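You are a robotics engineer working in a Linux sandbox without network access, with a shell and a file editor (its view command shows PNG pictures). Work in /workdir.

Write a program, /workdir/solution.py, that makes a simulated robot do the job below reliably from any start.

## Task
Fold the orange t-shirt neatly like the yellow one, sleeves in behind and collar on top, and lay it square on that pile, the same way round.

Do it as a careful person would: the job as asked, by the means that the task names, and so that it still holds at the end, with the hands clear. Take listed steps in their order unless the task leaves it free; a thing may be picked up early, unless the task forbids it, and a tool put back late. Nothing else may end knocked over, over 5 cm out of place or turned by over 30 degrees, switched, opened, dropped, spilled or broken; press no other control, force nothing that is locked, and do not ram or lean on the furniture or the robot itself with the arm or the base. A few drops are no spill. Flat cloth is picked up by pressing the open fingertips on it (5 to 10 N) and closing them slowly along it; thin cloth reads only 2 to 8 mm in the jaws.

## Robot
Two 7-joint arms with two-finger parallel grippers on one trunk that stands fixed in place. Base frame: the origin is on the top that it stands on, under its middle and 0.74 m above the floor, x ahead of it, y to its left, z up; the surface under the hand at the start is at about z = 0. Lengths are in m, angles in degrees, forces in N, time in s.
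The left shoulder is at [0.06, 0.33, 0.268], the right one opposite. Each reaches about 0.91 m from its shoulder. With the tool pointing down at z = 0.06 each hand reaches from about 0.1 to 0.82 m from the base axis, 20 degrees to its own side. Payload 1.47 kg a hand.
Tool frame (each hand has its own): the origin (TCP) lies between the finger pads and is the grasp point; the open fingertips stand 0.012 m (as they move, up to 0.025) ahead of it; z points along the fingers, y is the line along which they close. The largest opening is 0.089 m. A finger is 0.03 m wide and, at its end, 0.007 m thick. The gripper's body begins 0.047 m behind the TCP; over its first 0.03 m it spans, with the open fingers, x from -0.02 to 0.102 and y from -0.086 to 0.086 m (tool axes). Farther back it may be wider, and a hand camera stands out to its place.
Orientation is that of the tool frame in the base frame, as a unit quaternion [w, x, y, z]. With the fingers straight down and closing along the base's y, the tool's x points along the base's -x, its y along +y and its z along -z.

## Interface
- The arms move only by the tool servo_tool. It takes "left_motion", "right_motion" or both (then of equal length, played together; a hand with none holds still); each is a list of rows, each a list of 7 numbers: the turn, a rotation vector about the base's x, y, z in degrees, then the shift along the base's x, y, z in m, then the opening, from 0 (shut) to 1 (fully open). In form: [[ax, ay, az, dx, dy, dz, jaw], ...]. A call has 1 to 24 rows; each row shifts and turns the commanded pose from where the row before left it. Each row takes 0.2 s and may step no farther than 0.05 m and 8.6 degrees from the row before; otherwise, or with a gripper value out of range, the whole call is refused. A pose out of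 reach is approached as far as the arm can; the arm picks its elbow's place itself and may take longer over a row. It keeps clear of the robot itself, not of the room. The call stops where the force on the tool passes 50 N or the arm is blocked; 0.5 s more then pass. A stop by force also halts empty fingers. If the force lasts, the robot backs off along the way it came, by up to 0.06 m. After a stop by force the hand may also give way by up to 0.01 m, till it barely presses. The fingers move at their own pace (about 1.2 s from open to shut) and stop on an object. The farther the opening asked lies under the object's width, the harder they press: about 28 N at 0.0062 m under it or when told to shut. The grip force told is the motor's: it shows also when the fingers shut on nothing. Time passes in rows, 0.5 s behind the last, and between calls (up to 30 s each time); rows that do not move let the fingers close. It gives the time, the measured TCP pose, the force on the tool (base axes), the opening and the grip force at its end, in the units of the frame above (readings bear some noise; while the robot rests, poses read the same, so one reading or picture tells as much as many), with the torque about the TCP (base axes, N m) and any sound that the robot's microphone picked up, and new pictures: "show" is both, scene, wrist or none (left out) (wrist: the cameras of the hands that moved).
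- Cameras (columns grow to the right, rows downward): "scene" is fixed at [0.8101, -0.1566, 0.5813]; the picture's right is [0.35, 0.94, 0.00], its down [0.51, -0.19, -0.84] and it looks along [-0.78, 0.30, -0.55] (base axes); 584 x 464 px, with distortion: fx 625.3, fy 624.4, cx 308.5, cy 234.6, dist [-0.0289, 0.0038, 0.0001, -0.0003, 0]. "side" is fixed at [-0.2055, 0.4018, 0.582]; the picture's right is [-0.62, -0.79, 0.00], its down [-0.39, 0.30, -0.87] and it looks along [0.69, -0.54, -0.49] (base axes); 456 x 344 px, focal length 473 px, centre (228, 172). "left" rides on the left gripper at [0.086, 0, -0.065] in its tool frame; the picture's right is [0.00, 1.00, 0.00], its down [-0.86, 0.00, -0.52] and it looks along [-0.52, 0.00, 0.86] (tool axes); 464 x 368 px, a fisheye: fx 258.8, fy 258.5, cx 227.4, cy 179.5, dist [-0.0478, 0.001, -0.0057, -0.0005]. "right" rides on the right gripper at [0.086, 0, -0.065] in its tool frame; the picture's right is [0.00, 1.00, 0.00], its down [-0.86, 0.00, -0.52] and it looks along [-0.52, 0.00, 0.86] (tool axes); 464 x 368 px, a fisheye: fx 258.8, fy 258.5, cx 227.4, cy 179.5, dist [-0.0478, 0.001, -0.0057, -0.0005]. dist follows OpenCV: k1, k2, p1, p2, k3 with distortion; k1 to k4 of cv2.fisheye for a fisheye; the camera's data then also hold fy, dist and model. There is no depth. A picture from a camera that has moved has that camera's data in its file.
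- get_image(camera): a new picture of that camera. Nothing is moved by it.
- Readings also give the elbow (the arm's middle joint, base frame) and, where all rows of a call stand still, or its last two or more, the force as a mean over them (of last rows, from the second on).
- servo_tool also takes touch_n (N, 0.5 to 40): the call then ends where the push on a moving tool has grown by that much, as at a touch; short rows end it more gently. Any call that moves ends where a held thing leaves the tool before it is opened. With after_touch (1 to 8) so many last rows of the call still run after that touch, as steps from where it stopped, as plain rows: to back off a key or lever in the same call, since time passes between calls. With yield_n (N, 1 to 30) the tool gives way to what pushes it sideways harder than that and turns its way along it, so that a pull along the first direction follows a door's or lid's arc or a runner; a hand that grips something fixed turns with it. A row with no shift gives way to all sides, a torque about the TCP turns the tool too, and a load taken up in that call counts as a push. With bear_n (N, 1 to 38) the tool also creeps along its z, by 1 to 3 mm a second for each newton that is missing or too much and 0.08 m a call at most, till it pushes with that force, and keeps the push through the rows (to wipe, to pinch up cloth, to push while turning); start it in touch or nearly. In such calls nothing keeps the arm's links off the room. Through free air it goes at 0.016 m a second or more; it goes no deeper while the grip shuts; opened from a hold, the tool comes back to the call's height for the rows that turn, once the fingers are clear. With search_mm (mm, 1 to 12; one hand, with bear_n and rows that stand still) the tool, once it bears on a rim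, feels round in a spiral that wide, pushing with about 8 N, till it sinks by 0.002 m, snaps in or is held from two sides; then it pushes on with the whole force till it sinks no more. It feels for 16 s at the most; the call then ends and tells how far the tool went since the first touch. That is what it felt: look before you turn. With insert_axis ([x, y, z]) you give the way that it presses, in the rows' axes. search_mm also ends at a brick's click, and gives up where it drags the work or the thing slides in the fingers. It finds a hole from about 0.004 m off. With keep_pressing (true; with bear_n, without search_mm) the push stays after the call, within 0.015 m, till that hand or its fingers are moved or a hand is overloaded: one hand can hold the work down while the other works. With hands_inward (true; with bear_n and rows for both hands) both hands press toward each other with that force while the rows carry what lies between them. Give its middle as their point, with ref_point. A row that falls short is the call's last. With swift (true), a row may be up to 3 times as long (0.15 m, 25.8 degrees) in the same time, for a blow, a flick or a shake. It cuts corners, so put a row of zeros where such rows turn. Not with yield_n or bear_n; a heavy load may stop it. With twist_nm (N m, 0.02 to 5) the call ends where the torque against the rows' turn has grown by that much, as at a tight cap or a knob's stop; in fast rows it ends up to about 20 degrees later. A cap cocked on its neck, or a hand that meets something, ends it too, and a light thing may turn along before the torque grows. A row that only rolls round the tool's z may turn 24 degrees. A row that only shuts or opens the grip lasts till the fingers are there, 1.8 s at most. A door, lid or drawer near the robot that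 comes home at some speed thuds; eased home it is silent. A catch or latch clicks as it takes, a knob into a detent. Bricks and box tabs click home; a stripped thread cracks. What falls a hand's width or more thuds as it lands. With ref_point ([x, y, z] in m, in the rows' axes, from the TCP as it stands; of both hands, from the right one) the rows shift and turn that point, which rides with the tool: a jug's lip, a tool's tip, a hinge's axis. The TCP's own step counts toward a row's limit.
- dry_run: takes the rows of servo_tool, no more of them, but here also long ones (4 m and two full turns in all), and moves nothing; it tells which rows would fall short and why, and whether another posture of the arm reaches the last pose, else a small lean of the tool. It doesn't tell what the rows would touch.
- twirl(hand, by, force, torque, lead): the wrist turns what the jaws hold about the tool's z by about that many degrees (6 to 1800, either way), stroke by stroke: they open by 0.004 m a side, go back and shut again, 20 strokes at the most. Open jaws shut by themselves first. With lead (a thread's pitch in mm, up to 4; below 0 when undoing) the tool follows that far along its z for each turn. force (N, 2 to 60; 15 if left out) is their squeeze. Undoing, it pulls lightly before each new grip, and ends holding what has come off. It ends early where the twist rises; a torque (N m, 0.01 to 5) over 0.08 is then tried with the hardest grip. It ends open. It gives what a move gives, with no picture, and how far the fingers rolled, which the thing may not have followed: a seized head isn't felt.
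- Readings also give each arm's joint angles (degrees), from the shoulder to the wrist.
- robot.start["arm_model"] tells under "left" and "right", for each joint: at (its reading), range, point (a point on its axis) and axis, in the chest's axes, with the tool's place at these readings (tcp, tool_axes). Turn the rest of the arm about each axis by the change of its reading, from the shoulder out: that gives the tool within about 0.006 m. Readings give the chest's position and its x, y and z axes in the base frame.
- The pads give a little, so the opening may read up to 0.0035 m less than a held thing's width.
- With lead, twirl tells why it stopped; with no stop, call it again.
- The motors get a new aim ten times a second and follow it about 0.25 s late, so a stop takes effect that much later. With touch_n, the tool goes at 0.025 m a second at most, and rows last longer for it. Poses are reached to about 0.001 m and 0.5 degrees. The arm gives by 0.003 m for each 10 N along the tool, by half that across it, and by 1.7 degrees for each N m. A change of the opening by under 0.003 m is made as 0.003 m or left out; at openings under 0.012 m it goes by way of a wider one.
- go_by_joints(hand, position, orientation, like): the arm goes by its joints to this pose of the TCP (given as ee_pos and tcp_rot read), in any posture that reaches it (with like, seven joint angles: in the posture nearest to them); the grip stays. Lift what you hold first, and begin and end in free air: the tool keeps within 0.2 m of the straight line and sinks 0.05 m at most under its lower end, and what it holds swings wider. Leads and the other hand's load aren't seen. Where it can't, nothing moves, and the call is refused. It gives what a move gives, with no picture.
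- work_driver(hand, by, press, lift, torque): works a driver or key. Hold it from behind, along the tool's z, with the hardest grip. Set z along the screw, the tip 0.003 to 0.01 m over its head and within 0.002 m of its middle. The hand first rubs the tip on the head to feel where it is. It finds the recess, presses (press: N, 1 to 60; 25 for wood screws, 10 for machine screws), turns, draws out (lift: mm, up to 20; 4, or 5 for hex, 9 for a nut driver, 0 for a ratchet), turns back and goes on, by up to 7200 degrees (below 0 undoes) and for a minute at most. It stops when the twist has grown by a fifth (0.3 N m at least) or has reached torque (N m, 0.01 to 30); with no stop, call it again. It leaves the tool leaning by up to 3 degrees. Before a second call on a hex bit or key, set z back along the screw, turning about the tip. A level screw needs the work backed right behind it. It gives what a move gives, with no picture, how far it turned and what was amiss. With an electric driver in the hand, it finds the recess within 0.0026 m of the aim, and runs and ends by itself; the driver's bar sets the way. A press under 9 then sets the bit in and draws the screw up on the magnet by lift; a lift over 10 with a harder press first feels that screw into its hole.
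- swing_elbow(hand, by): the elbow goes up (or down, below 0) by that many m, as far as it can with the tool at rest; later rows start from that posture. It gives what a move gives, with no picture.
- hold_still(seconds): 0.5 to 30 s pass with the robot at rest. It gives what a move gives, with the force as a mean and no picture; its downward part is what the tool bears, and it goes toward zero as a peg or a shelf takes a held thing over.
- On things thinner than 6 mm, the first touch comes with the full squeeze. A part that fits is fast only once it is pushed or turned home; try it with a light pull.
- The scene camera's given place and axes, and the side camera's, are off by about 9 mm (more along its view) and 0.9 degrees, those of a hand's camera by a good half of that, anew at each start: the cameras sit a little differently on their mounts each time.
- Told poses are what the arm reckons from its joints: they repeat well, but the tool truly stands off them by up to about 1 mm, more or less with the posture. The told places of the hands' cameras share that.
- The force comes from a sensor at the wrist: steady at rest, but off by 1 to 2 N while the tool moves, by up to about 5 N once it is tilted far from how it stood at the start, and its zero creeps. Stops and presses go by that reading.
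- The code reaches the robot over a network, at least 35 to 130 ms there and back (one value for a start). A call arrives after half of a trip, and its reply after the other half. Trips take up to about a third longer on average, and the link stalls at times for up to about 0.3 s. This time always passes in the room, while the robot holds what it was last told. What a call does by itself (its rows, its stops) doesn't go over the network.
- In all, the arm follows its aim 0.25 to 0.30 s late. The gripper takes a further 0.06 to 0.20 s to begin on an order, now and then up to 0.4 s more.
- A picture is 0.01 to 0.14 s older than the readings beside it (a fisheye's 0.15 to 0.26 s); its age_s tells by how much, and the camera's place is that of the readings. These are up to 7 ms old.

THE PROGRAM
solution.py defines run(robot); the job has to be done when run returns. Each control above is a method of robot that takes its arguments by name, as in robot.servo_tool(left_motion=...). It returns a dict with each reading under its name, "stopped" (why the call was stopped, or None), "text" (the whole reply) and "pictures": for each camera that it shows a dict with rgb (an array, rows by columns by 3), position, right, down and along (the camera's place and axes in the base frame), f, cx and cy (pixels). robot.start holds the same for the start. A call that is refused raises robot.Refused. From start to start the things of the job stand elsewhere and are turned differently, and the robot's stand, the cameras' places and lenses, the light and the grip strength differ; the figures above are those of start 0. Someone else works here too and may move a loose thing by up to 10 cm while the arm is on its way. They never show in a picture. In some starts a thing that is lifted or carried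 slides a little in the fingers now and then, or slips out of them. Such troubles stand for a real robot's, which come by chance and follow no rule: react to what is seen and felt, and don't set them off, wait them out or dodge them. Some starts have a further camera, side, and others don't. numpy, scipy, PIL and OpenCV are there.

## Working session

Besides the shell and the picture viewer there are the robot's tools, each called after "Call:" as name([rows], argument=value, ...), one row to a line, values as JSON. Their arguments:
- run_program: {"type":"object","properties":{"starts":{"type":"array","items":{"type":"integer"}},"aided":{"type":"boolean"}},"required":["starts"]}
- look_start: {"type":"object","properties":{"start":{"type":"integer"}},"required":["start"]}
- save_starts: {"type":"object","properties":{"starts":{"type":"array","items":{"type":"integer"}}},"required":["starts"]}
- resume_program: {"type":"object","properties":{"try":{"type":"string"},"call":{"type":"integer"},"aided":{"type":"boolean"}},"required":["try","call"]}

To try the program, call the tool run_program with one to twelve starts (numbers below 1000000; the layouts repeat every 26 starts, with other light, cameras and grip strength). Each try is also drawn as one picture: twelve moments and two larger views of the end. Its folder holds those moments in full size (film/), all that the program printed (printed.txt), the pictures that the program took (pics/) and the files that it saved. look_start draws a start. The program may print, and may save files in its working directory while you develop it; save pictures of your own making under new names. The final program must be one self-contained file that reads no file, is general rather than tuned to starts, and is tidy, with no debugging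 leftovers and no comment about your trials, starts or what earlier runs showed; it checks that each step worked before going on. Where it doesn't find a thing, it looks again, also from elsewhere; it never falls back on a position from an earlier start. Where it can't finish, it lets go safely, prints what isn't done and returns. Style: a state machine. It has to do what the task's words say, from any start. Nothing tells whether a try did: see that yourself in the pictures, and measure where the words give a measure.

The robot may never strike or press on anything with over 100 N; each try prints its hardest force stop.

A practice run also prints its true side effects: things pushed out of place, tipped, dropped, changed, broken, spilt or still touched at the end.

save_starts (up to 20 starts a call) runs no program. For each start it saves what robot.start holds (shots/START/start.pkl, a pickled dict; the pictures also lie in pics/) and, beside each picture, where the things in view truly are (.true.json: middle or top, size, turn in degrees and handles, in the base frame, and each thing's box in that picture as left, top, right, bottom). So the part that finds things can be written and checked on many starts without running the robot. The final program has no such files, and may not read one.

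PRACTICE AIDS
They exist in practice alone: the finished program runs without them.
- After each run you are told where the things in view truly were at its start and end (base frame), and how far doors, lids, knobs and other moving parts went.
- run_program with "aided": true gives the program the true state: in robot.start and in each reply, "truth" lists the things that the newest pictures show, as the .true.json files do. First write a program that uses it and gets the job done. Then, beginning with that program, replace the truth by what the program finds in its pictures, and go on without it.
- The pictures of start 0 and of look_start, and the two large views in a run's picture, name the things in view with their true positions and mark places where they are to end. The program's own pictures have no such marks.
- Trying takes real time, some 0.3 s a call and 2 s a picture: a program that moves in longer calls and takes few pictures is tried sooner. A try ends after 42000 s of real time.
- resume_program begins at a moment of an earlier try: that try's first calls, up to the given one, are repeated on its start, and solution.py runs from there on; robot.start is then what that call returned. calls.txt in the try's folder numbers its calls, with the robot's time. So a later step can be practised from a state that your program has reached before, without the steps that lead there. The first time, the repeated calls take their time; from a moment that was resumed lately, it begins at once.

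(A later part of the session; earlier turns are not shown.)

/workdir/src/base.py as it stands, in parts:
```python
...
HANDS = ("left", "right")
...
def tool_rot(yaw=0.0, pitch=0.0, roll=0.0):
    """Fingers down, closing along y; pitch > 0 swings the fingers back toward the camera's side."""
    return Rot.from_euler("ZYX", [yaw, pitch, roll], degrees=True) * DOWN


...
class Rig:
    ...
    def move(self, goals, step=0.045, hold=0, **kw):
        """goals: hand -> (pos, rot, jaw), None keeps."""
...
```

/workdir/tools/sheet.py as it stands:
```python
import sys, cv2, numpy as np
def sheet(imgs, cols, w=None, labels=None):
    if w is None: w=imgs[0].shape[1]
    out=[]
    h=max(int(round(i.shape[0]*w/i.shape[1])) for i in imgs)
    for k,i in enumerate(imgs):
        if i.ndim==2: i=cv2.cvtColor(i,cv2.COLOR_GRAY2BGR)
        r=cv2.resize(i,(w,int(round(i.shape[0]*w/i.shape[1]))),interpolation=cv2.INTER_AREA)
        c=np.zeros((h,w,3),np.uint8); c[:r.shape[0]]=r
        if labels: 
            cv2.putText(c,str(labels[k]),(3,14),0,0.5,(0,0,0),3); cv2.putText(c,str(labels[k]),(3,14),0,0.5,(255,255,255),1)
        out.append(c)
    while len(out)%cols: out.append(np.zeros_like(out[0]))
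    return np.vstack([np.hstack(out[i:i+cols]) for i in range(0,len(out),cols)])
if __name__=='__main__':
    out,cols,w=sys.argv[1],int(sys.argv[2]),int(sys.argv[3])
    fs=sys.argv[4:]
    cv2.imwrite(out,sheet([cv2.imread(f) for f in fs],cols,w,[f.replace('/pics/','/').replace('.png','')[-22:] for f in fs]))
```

View /workdir/view/a.png

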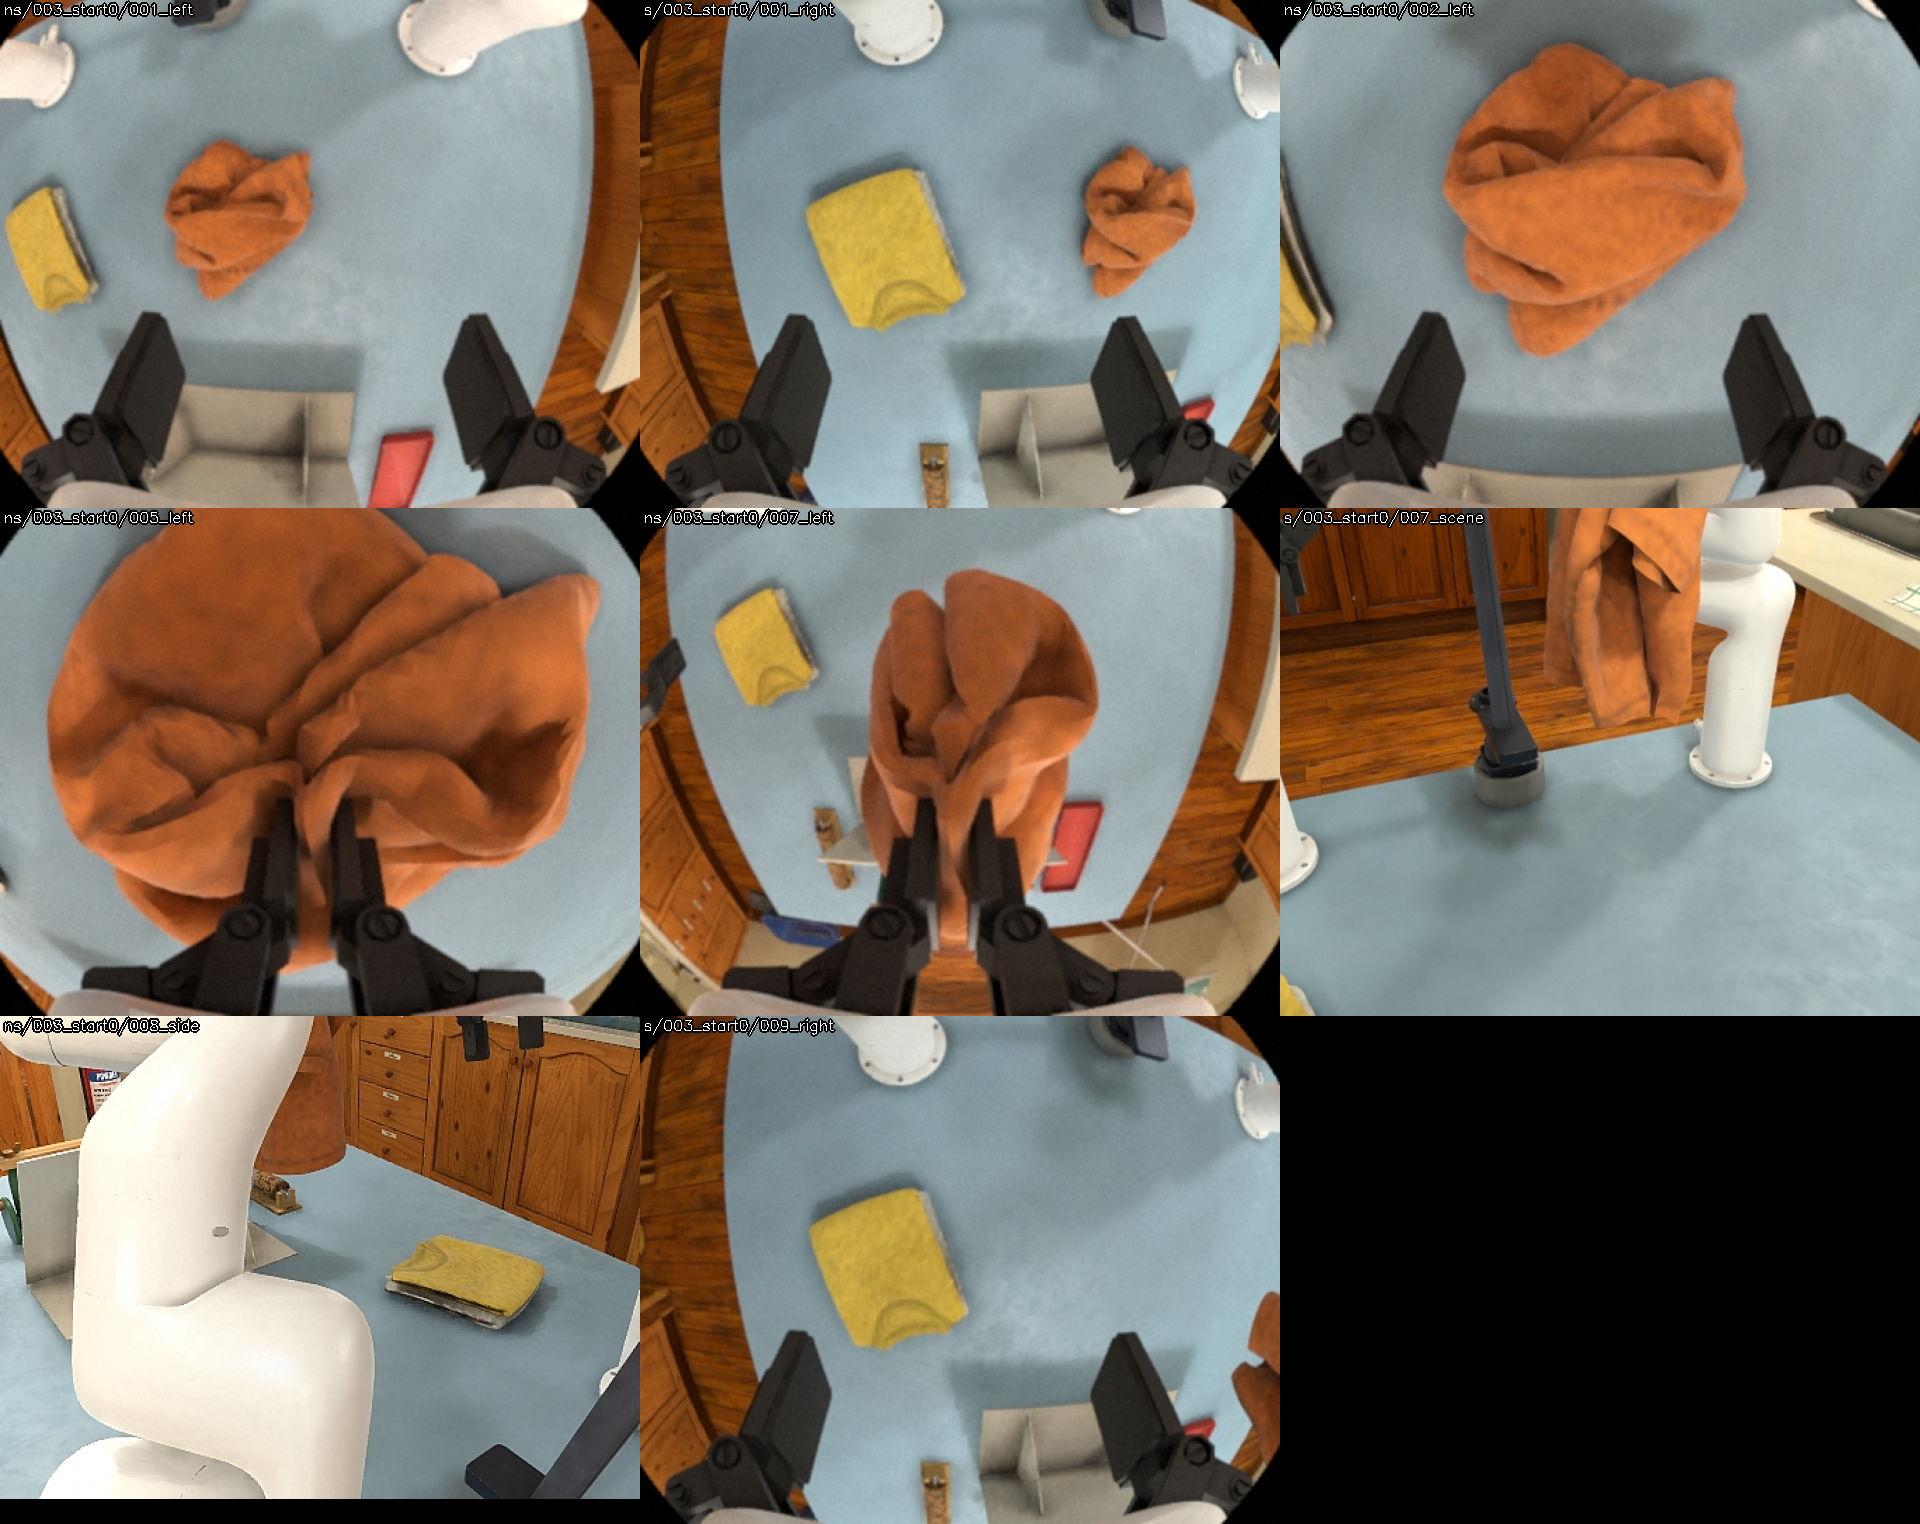

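Call:
run_program(starts=[0,23,24], aided=true)

```text
start 0: the program ran to its end; ended at 33 s after 22 calls; force stops 0; side effects: none; picture: runs/004_start0/film.png
truly, at the start (base frame, m): orange t-shirt middle [0.342, 0.033, 0.026], its own corners (two of the hem, then the upper outer ends) [[0.361, 0.034, 0.001], [0.306, 0.072, 0.001], [0.271, 0.095, 0.005], [0.433, -0.006, 0.001]], the middle of its top edge [0.293, 0.137, 0.001], 24% lying open; folded yellow t-shirt middle [0.396, -0.349, 0.031], turned -71.0 degrees; folded white t-shirt middle [0.405, -0.339, 0.01], turned -74.0 degrees; wringer leaflet middle [0.751, 0.01, 0.133], turned 90.0 degrees
truly, at the end (base frame, m): orange t-shirt middle [0.362, 0.232, 0.017], its own corners (two of the hem, then the upper outer ends) [[0.551, 0.25, 0.014], [0.51, 0.251, 0.009], [0.38, 0.205, 0.031], [0.338, 0.33, 0.015]], the middle of its top edge [0.19, 0.23, 0.014], 40% lying open; folded yellow t-shirt middle [0.396, -0.349, 0.031], turned -71.0 degrees
.1315, 0.4956], [-0.1, 0.0, -0.4], 0.0034) ('right', [0.3598, -0.1325, 0.4968], [-0.1, 0.2, -0.1], 0.0)
t=13.8 real 6.4 None ('left', [0.3585, 0.1415, 0.496], [-0.2, -0.1, -0.9], 0.0034) ('right', [0.3598, -0.1415, 0.4964], [-0.1, 0.2, -0.2], 0.0)
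t=14.6 real 6.0 None ('left', [0.3583, 0.1509, 0.4963], [-0.2, 0.0, -0.6], 0.0034) ('right', [0.3598, -0.1516, 0.4966], [0.1, 0.2, -0.1], 0.0)
t=15.4 real 6.0 None ('left', [0.3585, 0.1613, 0.497], [-0.2, 0.0, -0.7], 0.0034) ('right', [0.3595, -0.1614, 0.4975], [0.0, 0.2, 0.0], 0.0)
t=16.2 real 5.9 None ('left', [0.3587, 0.1709, 0.4965], [-0.1, 0.0, 0.0], 0.0034) ('right', [0.3597, -0.1717, 0.4972], [0.1, 0.2, -0.1], 0.0)
t=17.1 real 6.0 None ('left', [0.3587, 0.181, 0.4962], [-0.3, 0.1, -0.7], 0.0034) ('right', [0.3594, -0.1815, 0.4965], [0.1, 0.3, -0.2], 0.0)
t=17.9 real 5.7 None ('left', [0.3586, 0.1911, 0.4964], [0.1, -0.1, -0.5], 0.0034) ('right', [0.3603, -0.1927, 0.4967], [-0.3, 0.4, 0.0], 0.0)
t=18.7 real 5.8 None ('left', [0.3585, 0.201, 0.4961], [0.0, 0.1, -0.6], 0.0034) ('right', [0.3595, -0.2017, 0.4966], [0.1, 0.3, -0.1], 0.0)
t=19.5 real 5.4 None ('left', [0.3588, 0.211, 0.496], [-0.3, 0.1, -0.5], 0.0034) ('right', [0.3596, -0.2117, 0.4965], [-0.1, 0.4, 0.0], 0.0)
t=20.4 real 5.2 None ('left', [0.3589, 0.2215, 0.4966], [0.1, 0.1, -0.5], 0.0034) ('right', [0.3598, -0.2215, 0.4968], [-0.1, 0.3, -0.1], 0.0)
t=21.2 real 5.2 None ('left', [0.3588, 0.231, 0.496], [-0.1, 0.1, -0.7], 0.0034) ('right', [0.3595, -0.2318, 0.4964], [0.0, 0.4, -0.1], 0.0)
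   TRUE [[0.411, 0.243, 0.084], [0.359, 0.247, 0.09], [0.384, 0.225, 0.28], [0.34, 0.29, 0.255]] [0.358, 0.232, 0.469] 0.1 0.492
t=22.7 real 10.4 None ('left', [0.5003, 0.2325, 0.4415], [-0.5, 0.2, 0.1], 0.0034) ('right', [0.5004, -0.2317, 0.4403], [0.2, 0.1, -0.1], 0.0)
t=26.9 real 33.4 None ('left', [0.1926, 0.2293, 0.0541], [0.0, 0.0, -0.2], 0.0034) ('right', [0.1924, -0.2295, 0.0556], [0.1, 0.3, -0.1], 0.0)
t=28.6 real 10.0 None ('left', [0.1925, 0.2296, 0.0541], [-0.2, -0.1, -0.1], 0.0448) ('right', [0.1925, -0.2297, 0.0555], [0.0, 0.2, -0.1], 0.0441)
t=29.8 real 1.8 None ('left', [0.1925, 0.2293, 0.154], [-0.1, 0.2, 0.3], 0.0448) ('right', [0.1929, -0.2302, 0.1557], [0.4, 0.2, 0.1], 0.0441)
t=32.6 real 2.7 None ('left', [0.33, 0.1203, 0.4505], [-0.6, -0.3, -0.6], 0.0889) ('right', [0.2991, -0.25, 0.4505], [0.0, 0.2, 0.2], 0.0889)
   TRUE [[0.551, 0.25, 0.014], [0.51, 0.251, 0.009], [0.38, 0.205, 0.031], [0.338, 0.33, 0.015]] [0.19, 0.23, 0.014] 0.4 0.056

start 23: the program ran to its end; ended at 23 s after 10 calls; force stops 0; side effects: none; picture: runs/004_start23/film.png
truly, at the start (base frame, m): orange t-shirt middle [0.348, 0.063, 0.026], its own corners (two of the hem, then the upper outer ends) [[0.367, 0.06, 0.001], [0.322, 0.109, 0.001], [0.293, 0.14, 0.005], [0.428, 0.005, 0.001]], the middle of its top edge [0.324, 0.175, 0.001], 24% lying open; folded yellow t-shirt middle [0.293, -0.345, 0.031], turned -120.0 degrees; folded white t-shirt middle [0.302, -0.342, 0.01], turned -122.0 degrees
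truly, at the end (base frame, m): orange t-shirt middle [0.328, 0.272, 0.018], its own corners (two of the hem, then the upper outer ends) [[0.321, 0.088, 0.005], [0.314, 0.068, 0.008], [0.33, 0.235, 0.045], [0.32, 0.304, 0.001]], the middle of its top edge [0.31, 0.419, 0.03], 31% lying open; folded yellow t-shirt middle [0.293, -0.345, 0.031], turned -120.0 degrees; folded white t-shirt middle [0.302, -0.342, 0.01], turned -122.0 degrees
t=2.0 real 1.6 None ('right', [0.2994, -0.351, 0.3994], [-0.2, 0.1, 0.0], 0.0889)
t=4.0 real 1.6 None ('left', [0.326, 0.1662, 0.1], [-0.1, -0.3, -0.2], 0.0399)
t=5.0 real 25.1 None ('left', [0.3267, 0.1651, 0.0317], [0.0, -0.5, 1.0], 0.0399)
t=8.7 real 108.2 None ('left', [0.3275, 0.1648, 0.0293], [-1.5, -0.4, 7.9], 0.0038)
time_s: 8.7
left_ee_pos: [0.3275, 0.1648, 0.0293]
left_tcp_rot: [0.003, -0.108, 0.994, -0.004]
left_contact_force: [-1.5, -0.4, 7.9]
left_mean force: [-0.44, -1.02, 6.4]
left_wrist_torque: [0.03, -0.04, -0.01]
left_grip_width: 0.0038
left_gripper_force: 26.0
left_joint angles: [69.7, -4.2, -39.7, 161.1, -6.8, 21.7, -131.1]
left_elbow: [0.098, 0.324, 0.5629]
right_ee_pos: [0.2997, -0.3503, 0.3997]
right_tcp_rot: [0.0, 0.0, 1.0, 0.0]
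right_contact_force: [-0.1, -0.1, 0.1]
right_mean force: [-0.09, -0.08, 0.01]
right_wrist_torque: [0.01, -0.01, 0.0]
right_grip_width: 0.0889
right_gripper_force: 0.1
right_joint angles: [48.3, -52.5, -25.4, 122.9, -20.7, 105.7, -153.7]
right_elbow: [-0.059, -0.4969, 0.4841]
left joints allow a turn about the tool's z of: [40.0, -310.0]
chest position: [0.0001, 0.0001, 0.2679]
chest axes: [[1.0, 0.0, 0.0001], [0.0, 1.0, 0.0], [-0.0001, 0.0, 1.0]]
t=12.2 real 37.4 None ('left', [0.3287, 0.0001, 0.5676], [0.1, -0.3, -1.3], 0.0035)
   TRUE [[0.336, 0.015, 0.162], [0.328, -0.024, 0.166], [0.351, -0.075, 0.361], [0.321, 0.075, 0.335]] [0.328, 0.002, 0.54] 0.11 0.564
t=13.6 real 11.5 None ('left', [0.3306, -0.0792, 0.4814], [0.3, 0.3, 0.3], 0.0035)
t=17.2 real 34.8 None ('left', [0.3294, 0.4191, 0.0391], [-0.1, -1.6, 2.0], 0.0035)
   TRUE [[0.321, 0.088, 0.005], [0.314, 0.068, 0.008], [0.33, 0.238, 0.048], [0.321, 0.304, 0.001]] [0.329, 0.421, 0.011] 0.31 0.053
t=18.7 real 18.1 None ('left', [0.3304, 0.4198, 0.0395], [0.2, -0.3, 0.1], 0.0444)
t=20.1 real 13.4 None ('left', [0.3302, 0.4194, 0.1388], [0.3, 0.1, -0.5], 0.0444)
t=23.0 real 7.9 None ('left', [0.3299, 0.1199, 0.451], [0.6, 0.1, 0.0], 0.0889) ('right', [0.2999, -0.25, 0.4504], [-0.6, -0.2, 0.2], 0.0889)
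   TRUE [[0.321, 0.088, 0.005], [0.314, 0.068, 0.008], [0.33, 0.235, 0.045], [0.32, 0.304, 0.001]] [0.31, 0.419, 0.03] 0.31 0.072

start 24: the program ran to its end; ended at 25 s after 10 calls; force stops 0; side effects: none; picture: runs/004_start24/film.png
truly, at the start (base frame, m): orange t-shirt middle [0.337, 0.046, 0.026], its own corners (two of the hem, then the upper outer ends) [[0.354, 0.036, 0.001], [0.33, 0.099, 0.001], [0.314, 0.138, 0.005], [0.39, -0.038, 0.001]], the middle of its top edge [0.356, 0.159, 0.001], 24% lying open; folded yellow t-shirt middle [0.376, -0.259, 0.031], turned -76.0 degrees; folded white t-shirt middle [0.386, -0.246, 0.01], turned -78.0 degrees; wringer leaflet middle [0.751, 0.06, 0.133], turned 90.0 degrees
truly, at the end (base frame, m): orange t-shirt middle [0.315, 0.214, 0.013], its own corners (two of the hem, then the upper outer ends) [[0.374, 0.148, 0.015], [0.3, 0.012, 0.003], [0.289, 0.034, 0.001], [0.342, 0.409, 0.014]], the middle of its top edge [0.285, 0.241, 0.008], 37% lying open; folded yellow t-shirt middle [0.376, -0.259, 0.031], turned -76.0 degrees; folded white t-shirt middle [0.386, -0.246, 0.01], turned -78.0 degrees
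t=2.2 real 1.7 None ('right', [0.2994, -0.3501, 0.3993], [-0.2, -0.1, -0.3], 0.0888)
t=4.7 real 2.0 None ('left', [0.4055, -0.0447, 0.1003], [-0.3, 0.3, -0.7], 0.0403)
t=5.7 real 15.9 None ('left', [0.4067, -0.0442, 0.0312], [-0.4, 0.3, -0.5], 0.0403)
t=8.6 real 102.7 None ('left', [0.4065, -0.0451, 0.0296], [-1.2, 1.1, 7.1], 0.0053)
time_s: 8.6
left_ee_pos: [0.4065, -0.0451, 0.0296]
left_tcp_rot: [0.001, -0.344, 0.939, -0.001]
left_contact_force: [-1.2, 1.1, 7.1]
left_mean force: [-1.35, 1.34, 6.65]
left_wrist_torque: [0.03, 0.03, -0.01]
left_grip_width: 0.0053
left_gripper_force: 18.3
left_joint angles: [82.5, 31.1, -36.3, 118.2, 28.8, 39.3, -112.4]
left_elbow: [0.1149, 0.148, 0.4971]
right_ee_pos: [0.3001, -0.35, 0.3996]
right_tcp_rot: [0.001, -0.001, 1.0, 0.001]
right_contact_force: [0.2, 0.0, 0.0]
right_mean force: [0.11, 0.05, 0.02]
right_wrist_torque: [0.0, 0.04, -0.01]
right_grip_width: 0.0888
right_gripper_force: 0.1
right_joint angles: [34.2, -48.1, -19.9, 123.6, -14.9, 102.2, -162.8]
right_elbow: [-0.083, -0.4491, 0.5001]
left joints allow a turn about the tool's z of: [120.0, -310.0]
chest position: [-0.0, -0.0, 0.2678]
chest axes: [[1.0, 0.0, 0.0001], [0.0, 1.0, 0.0], [-0.0001, 0.0, 1.0]]
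t=12.0 real 43.8 None ('left', [0.3295, 0.0014, 0.5667], [-0.1, 0.4, -1.6], 0.0048)
   TRUE [[0.356, -0.084, 0.273], [0.299, -0.013, 0.108], [0.293, 0.022, 0.105], [0.334, -0.011, 0.539]] [0.346, 0.065, 0.324] 0.13 0.564
t=13.3 real 13.9 None ('left', [0.3295, -0.0805, 0.4794], [-0.4, -0.3, -1.6], 0.0048)
t=17.6 real 49.9 None ('left', [0.3308, 0.4205, 0.0407], [-0.3, -0.2, 0.0], 0.0048)
   TRUE [[0.373, 0.148, 0.015], [0.3, 0.012, 0.003], [0.289, 0.034, 0.001], [0.334, 0.409, 0.013]] [0.285, 0.241, 0.008] 0.37 0.046
t=19.8 real 18.0 None ('left', [0.3297, 0.421, 0.0407], [-0.3, 0.2, 0.0], 0.0448)
t=21.0 real 8.1 None ('left', [0.3302, 0.4202, 0.1403], [0.2, 0.2, -0.5], 0.0448)
t=24.5 real 5.3 None ('left', [0.3304, 0.1203, 0.4497], [-0.4, 0.0, -0.8], 0.0888) ('right', [0.3003, -0.25, 0.4501], [0.5, 0.1, 0.5], 0.0888)
   TRUE [[0.374, 0.148, 0.015], [0.3, 0.012, 0.003], [0.289, 0.034, 0.001], [0.342, 0.409, 0.014]] [0.285, 0.241, 0.008] 0.37 0.045
```

```bash
cd /workdir; ls runs; grep -E "real|TRUE" runs/*_start{23,24}/printed.txt -h; ls runs/*start24
```

```text
003_start0
004_start0
004_start23
004_start24
t=2.0 real 1.6 None ('right', [0.2994, -0.351, 0.3994], [-0.2, 0.1, 0.0], 0.0889)
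t=4.0 real 1.6 None ('left', [0.326, 0.1662, 0.1], [-0.1, -0.3, -0.2], 0.0399)
t=5.0 real 25.1 None ('left', [0.3267, 0.1651, 0.0317], [0.0, -0.5, 1.0], 0.0399)
t=8.7 real 108.2 None ('left', [0.3275, 0.1648, 0.0293], [-1.5, -0.4, 7.9], 0.0038)
t=12.2 real 37.4 None ('left', [0.3287, 0.0001, 0.5676], [0.1, -0.3, -1.3], 0.0035)
   TRUE [[0.336, 0.015, 0.162], [0.328, -0.024, 0.166], [0.351, -0.075, 0.361], [0.321, 0.075, 0.335]] [0.328, 0.002, 0.54] 0.11 0.564
t=13.6 real 11.5 None ('left', [0.3306, -0.0792, 0.4814], [0.3, 0.3, 0.3], 0.0035)
t=17.2 real 34.8 None ('left', [0.3294, 0.4191, 0.0391], [-0.1, -1.6, 2.0], 0.0035)
   TRUE [[0.321, 0.088, 0.005], [0.314, 0.068, 0.008], [0.33, 0.238, 0.048], [0.321, 0.304, 0.001]] [0.329, 0.421, 0.011] 0.31 0.053
t=18.7 real 18.1 None ('left', [0.3304, 0.4198, 0.0395], [0.2, -0.3, 0.1], 0.0444)
t=20.1 real 13.4 None ('left', [0.3302, 0.4194, 0.1388], [0.3, 0.1, -0.5], 0.0444)
t=23.0 real 7.9 None ('left', [0.3299, 0.1199, 0.451], [0.6, 0.1, 0.0], 0.0889) ('right', [0.2999, -0.25, 0.4504], [-0.6, -0.2, 0.2], 0.0889)
   TRUE [[0.321, 0.088, 0.005], [0.314, 0.068, 0.008], [0.33, 0.235, 0.045], [0.32, 0.304, 0.001]] [0.31, 0.419, 0.03] 0.31 0.072
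t=2.2 real 1.7 None ('right', [0.2994, -0.3501, 0.3993], [-0.2, -0.1, -0.3], 0.0888)
t=4.7 real 2.0 None ('left', [0.4055, -0.0447, 0.1003], [-0.3, 0.3, -0.7], 0.0403)
t=5.7 real 15.9 None ('left', [0.4067, -0.0442, 0.0312], [-0.4, 0.3, -0.5], 0.0403)
t=8.6 real 102.7 None ('left', [0.4065, -0.0451, 0.0296], [-1.2, 1.1, 7.1], 0.0053)
t=12.0 real 43.8 None ('left', [0.3295, 0.0014, 0.5667], [-0.1, 0.4, -1.6], 0.0048)
   TRUE [[0.356, -0.084, 0.273], [0.299, -0.013, 0.108], [0.293, 0.022, 0.105], [0.334, -0.011, 0.539]] [0.346, 0.065, 0.324] 0.13 0.564
t=13.3 real 13.9 None ('left', [0.3295, -0.0805, 0.4794], [-0.4, -0.3, -1.6], 0.0048)
t=17.6 real 49.9 None ('left', [0.3308, 0.4205, 0.0407], [-0.3, -0.2, 0.0], 0.0048)
   TRUE [[0.373, 0.148, 0.015], [0.3, 0.012, 0.003], [0.289, 0.034, 0.001], [0.334, 0.409, 0.013]] [0.285, 0.241, 0.008] 0.37 0.046
t=19.8 real 18.0 None ('left', [0.3297, 0.421, 0.0407], [-0.3, 0.2, 0.0], 0.0448)
t=21.0 real 8.1 None ('left', [0.3302, 0.4202, 0.1403], [0.2, 0.2, -0.5], 0.0448)
t=24.5 real 5.3 None ('left', [0.3304, 0.1203, 0.4497], [-0.4, 0.0, -0.8], 0.0888) ('right', [0.3003, -0.25, 0.4501], [0.5, 0.1, 0.5], 0.0888)
   TRUE [[0.374, 0.148, 0.015], [0.3, 0.012, 0.003], [0.289, 0.034, 0.001], [0.342, 0.409, 0.014]] [0.285, 0.241, 0.008] 0.37 0.045
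calls.txt
end.png
film
film.png
pics
printed.txt
solution.py
```

```bash
cd /workdir; grep -E "real|TRUE" runs/004_start0/printed.txt | head -8; ls runs/004_start0/pics runs/004_start23/pics | grep png | tr '\n' ' '; cat > tools/crop.py <<'E'
import sys,cv2,numpy as np
sys.path.insert(0,'/workdir/tools')
from sheet import sheet
def autocrop(im,size=340):
    hsv=cv2.cvtColor(im,cv2.COLOR_BGR2HSV)
    m=((hsv[...,0]>5)&(hsv[...,0]<16)&(hsv[...,1]>140)&(hsv[...,2]>110)).astype(np.uint8)
    m=cv2.morphologyEx(m,cv2.MORPH_OPEN,np.ones((7,7)))
    n,l,st,c=cv2.connectedComponentsWithStats(m)
    best=None
    for k in range(1,n):
        d=np.hypot(c[k][0]-im.shape[1]/2,c[k][1]-im.shape[0]/2)
        s=st[k,4]/(1+(d/150)**4)
        if best is None or s>best[0]: best=(s,k)
    if best is None: return im
    x,y,w,h,_=st[best[1]]
    p=cv2.copyMakeBorder(im,size,size,size,size,0)
    cx,cy=x+w//2+size,y+h//2+size
    return p[cy-size//2:cy+size//2,cx-size//2:cx+size//2]
if __name__=='__main__':
    out,cols,w=sys.argv[1],int(sys.argv[2]),int(sys.argv[3]); fs=sys.argv[4:]
    cv2.imwrite(out,sheet([autocrop(cv2.imread(f)) for f in fs],cols,w,[f.replace('runs/','').replace('.png','').replace('start','s') for f in fs]))
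E
python3 tools/crop.py view/a.png 3 600 runs/004_start{0,23,24}/end.png
```

```text
t=3.2 real 2.4 None ('left', [0.2975, 0.1277, 0.1], [0.0, 0.3, 0.6], 0.0399) ('right', [0.4505, -0.0017, 0.1004], [0.1, 0.1, -0.1], 0.0399)
t=4.4 real 27.6 None ('left', [0.2974, 0.1277, 0.0317], [-0.2, -0.2, 1.5], 0.0399) ('right', [0.4499, -0.0029, 0.0305], [0.1, 0.3, 0.8], 0.0399)
t=8.0 real 132.2 None ('left', [0.2985, 0.1263, 0.0299], [-0.3, -1.0, 7.5], 0.0042) ('right', [0.4494, -0.0014, 0.0294], [-1.3, 0.0, 6.5], 0.0057)
t=11.1 real 51.8 None ('left', [0.3514, 0.1024, 0.4974], [-11.1, -14.2, -1.0], 0.0042) ('right', [0.3631, -0.1083, 0.4974], [11.6, 14.2, 1.2], 0.0053)
   TRUE [[0.309, -0.102, 0.209], [0.326, 0.078, 0.125], [0.333, 0.022, 0.289], [0.363, -0.115, 0.47]] [0.351, 0.103, 0.47] 0.12 0.494
t=12.1 real 14.7 stopped in row 1 (right hand): the held thing left the tool; the commanded pose is now the measured one ('left', [0.3586, 0.121, 0.4962], [0.1, 0.0, -0.4], 0.0034) ('right', [0.3599, -0.122, 0.4972], [0.1, 0.0, 0.0], 0.0)
t=13.0 real 7.5 None ('left', [0.3585, 0.1315, 0.4956], [-0.1, 0.0, -0.4], 0.0034) ('right', [0.3598, -0.1325, 0.4968], [-0.1, 0.2, -0.1], 0.0)
t=13.8 real 6.4 None ('left', [0.3585, 0.1415, 0.496], [-0.2, -0.1, -0.9], 0.0034) ('right', [0.3598, -0.1415, 0.4964], [-0.1, 0.2, -0.2], 0.0)
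000_left.png 000_right.png 000_scene.png 000_side.png 003_left.png 003_right.png 005_left.png 005_right.png 005_scene.png 019_scene.png 021_scene.png 024_left.png 024_right.png 000_left.png 000_right.png 000_scene.png 000_side.png 005_left.png 006_left.png 006_scene.png 008_left.png 008_scene.png 011_left.png 011_right.png 
```

View /workdir/view/a.png

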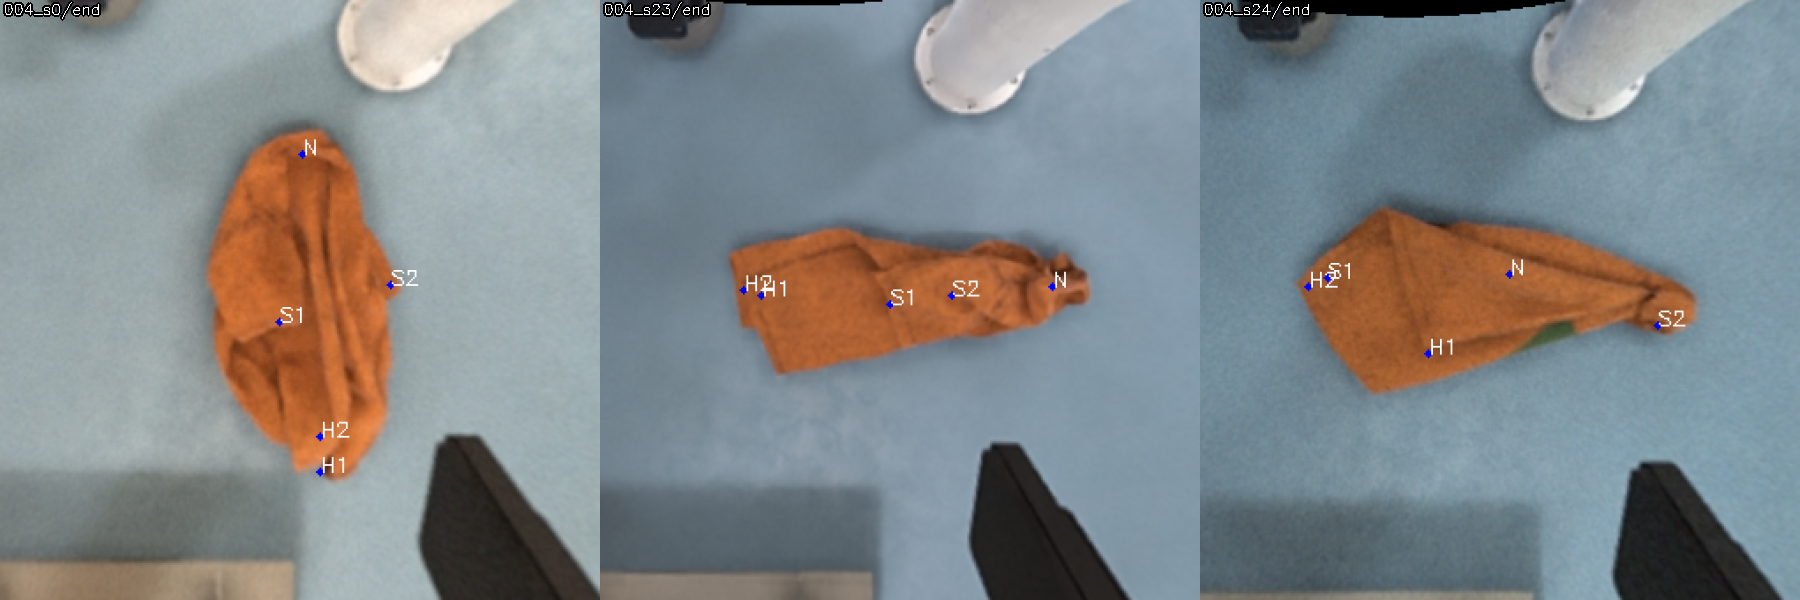

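```bash
cd /workdir; P=runs/004_start; python3 tools/sheet.py view/a.png 4 480 ${P}0/pics/003_left.png ${P}0/pics/003_right.png ${P}0/pics/005_left.png ${P}0/pics/005_right.png ${P}0/pics/005_scene.png ${P}0/pics/019_scene.png ${P}23/pics/006_scene.png ${P}23/pics/008_scene.png ${P}24/pics/005_left.png ${P}24/pics/006_left.png ${P}24/pics/006_scene.png ${P}24/pics/008_scene.png
```

```text
(no output)
```

View /workdir/view/a.png

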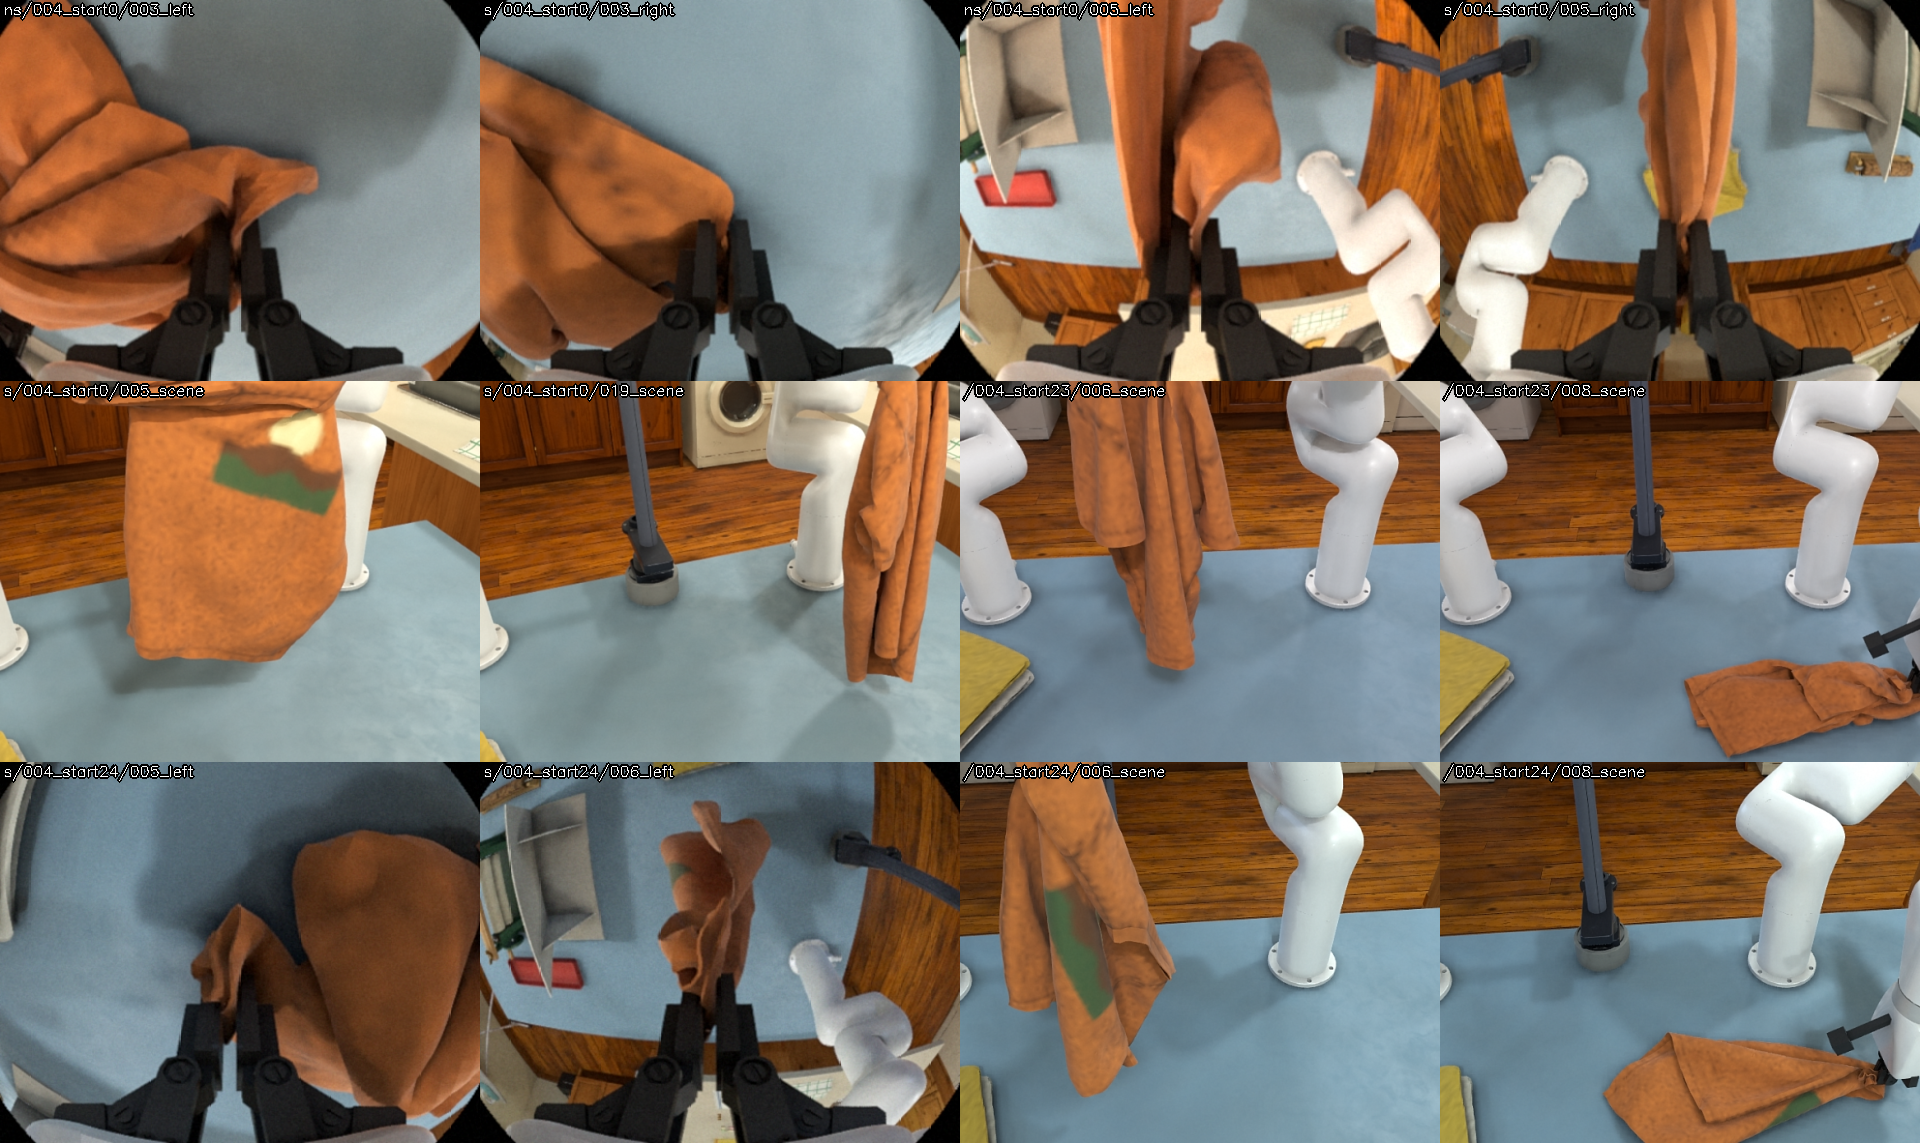

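```bash
cd /workdir; cat src/base.py src/view.py > solution.py; cat >> solution.py <<'E'

def run(robot):
    g = Rig(robot)
    g.move({h: ([min(g.pos[h][0], 0.5), g.pos[h][1], 0.42], None, 1) for h in HANDS})
    g.move({"left": ([0.33, 0.22, 0.50], tool_rot(0, 20), 1), "right": ([0.33, -0.22, 0.50], tool_rot(0, 20), 1)}, show="wrist")
    g.move({"left": ([0.50, 0.22, 0.47], tool_rot(0, 5), 0), "right": ([0.50, -0.22, 0.47], tool_rot(0, 5), 0)}, show="wrist")
E
```

```text
(no output)
```

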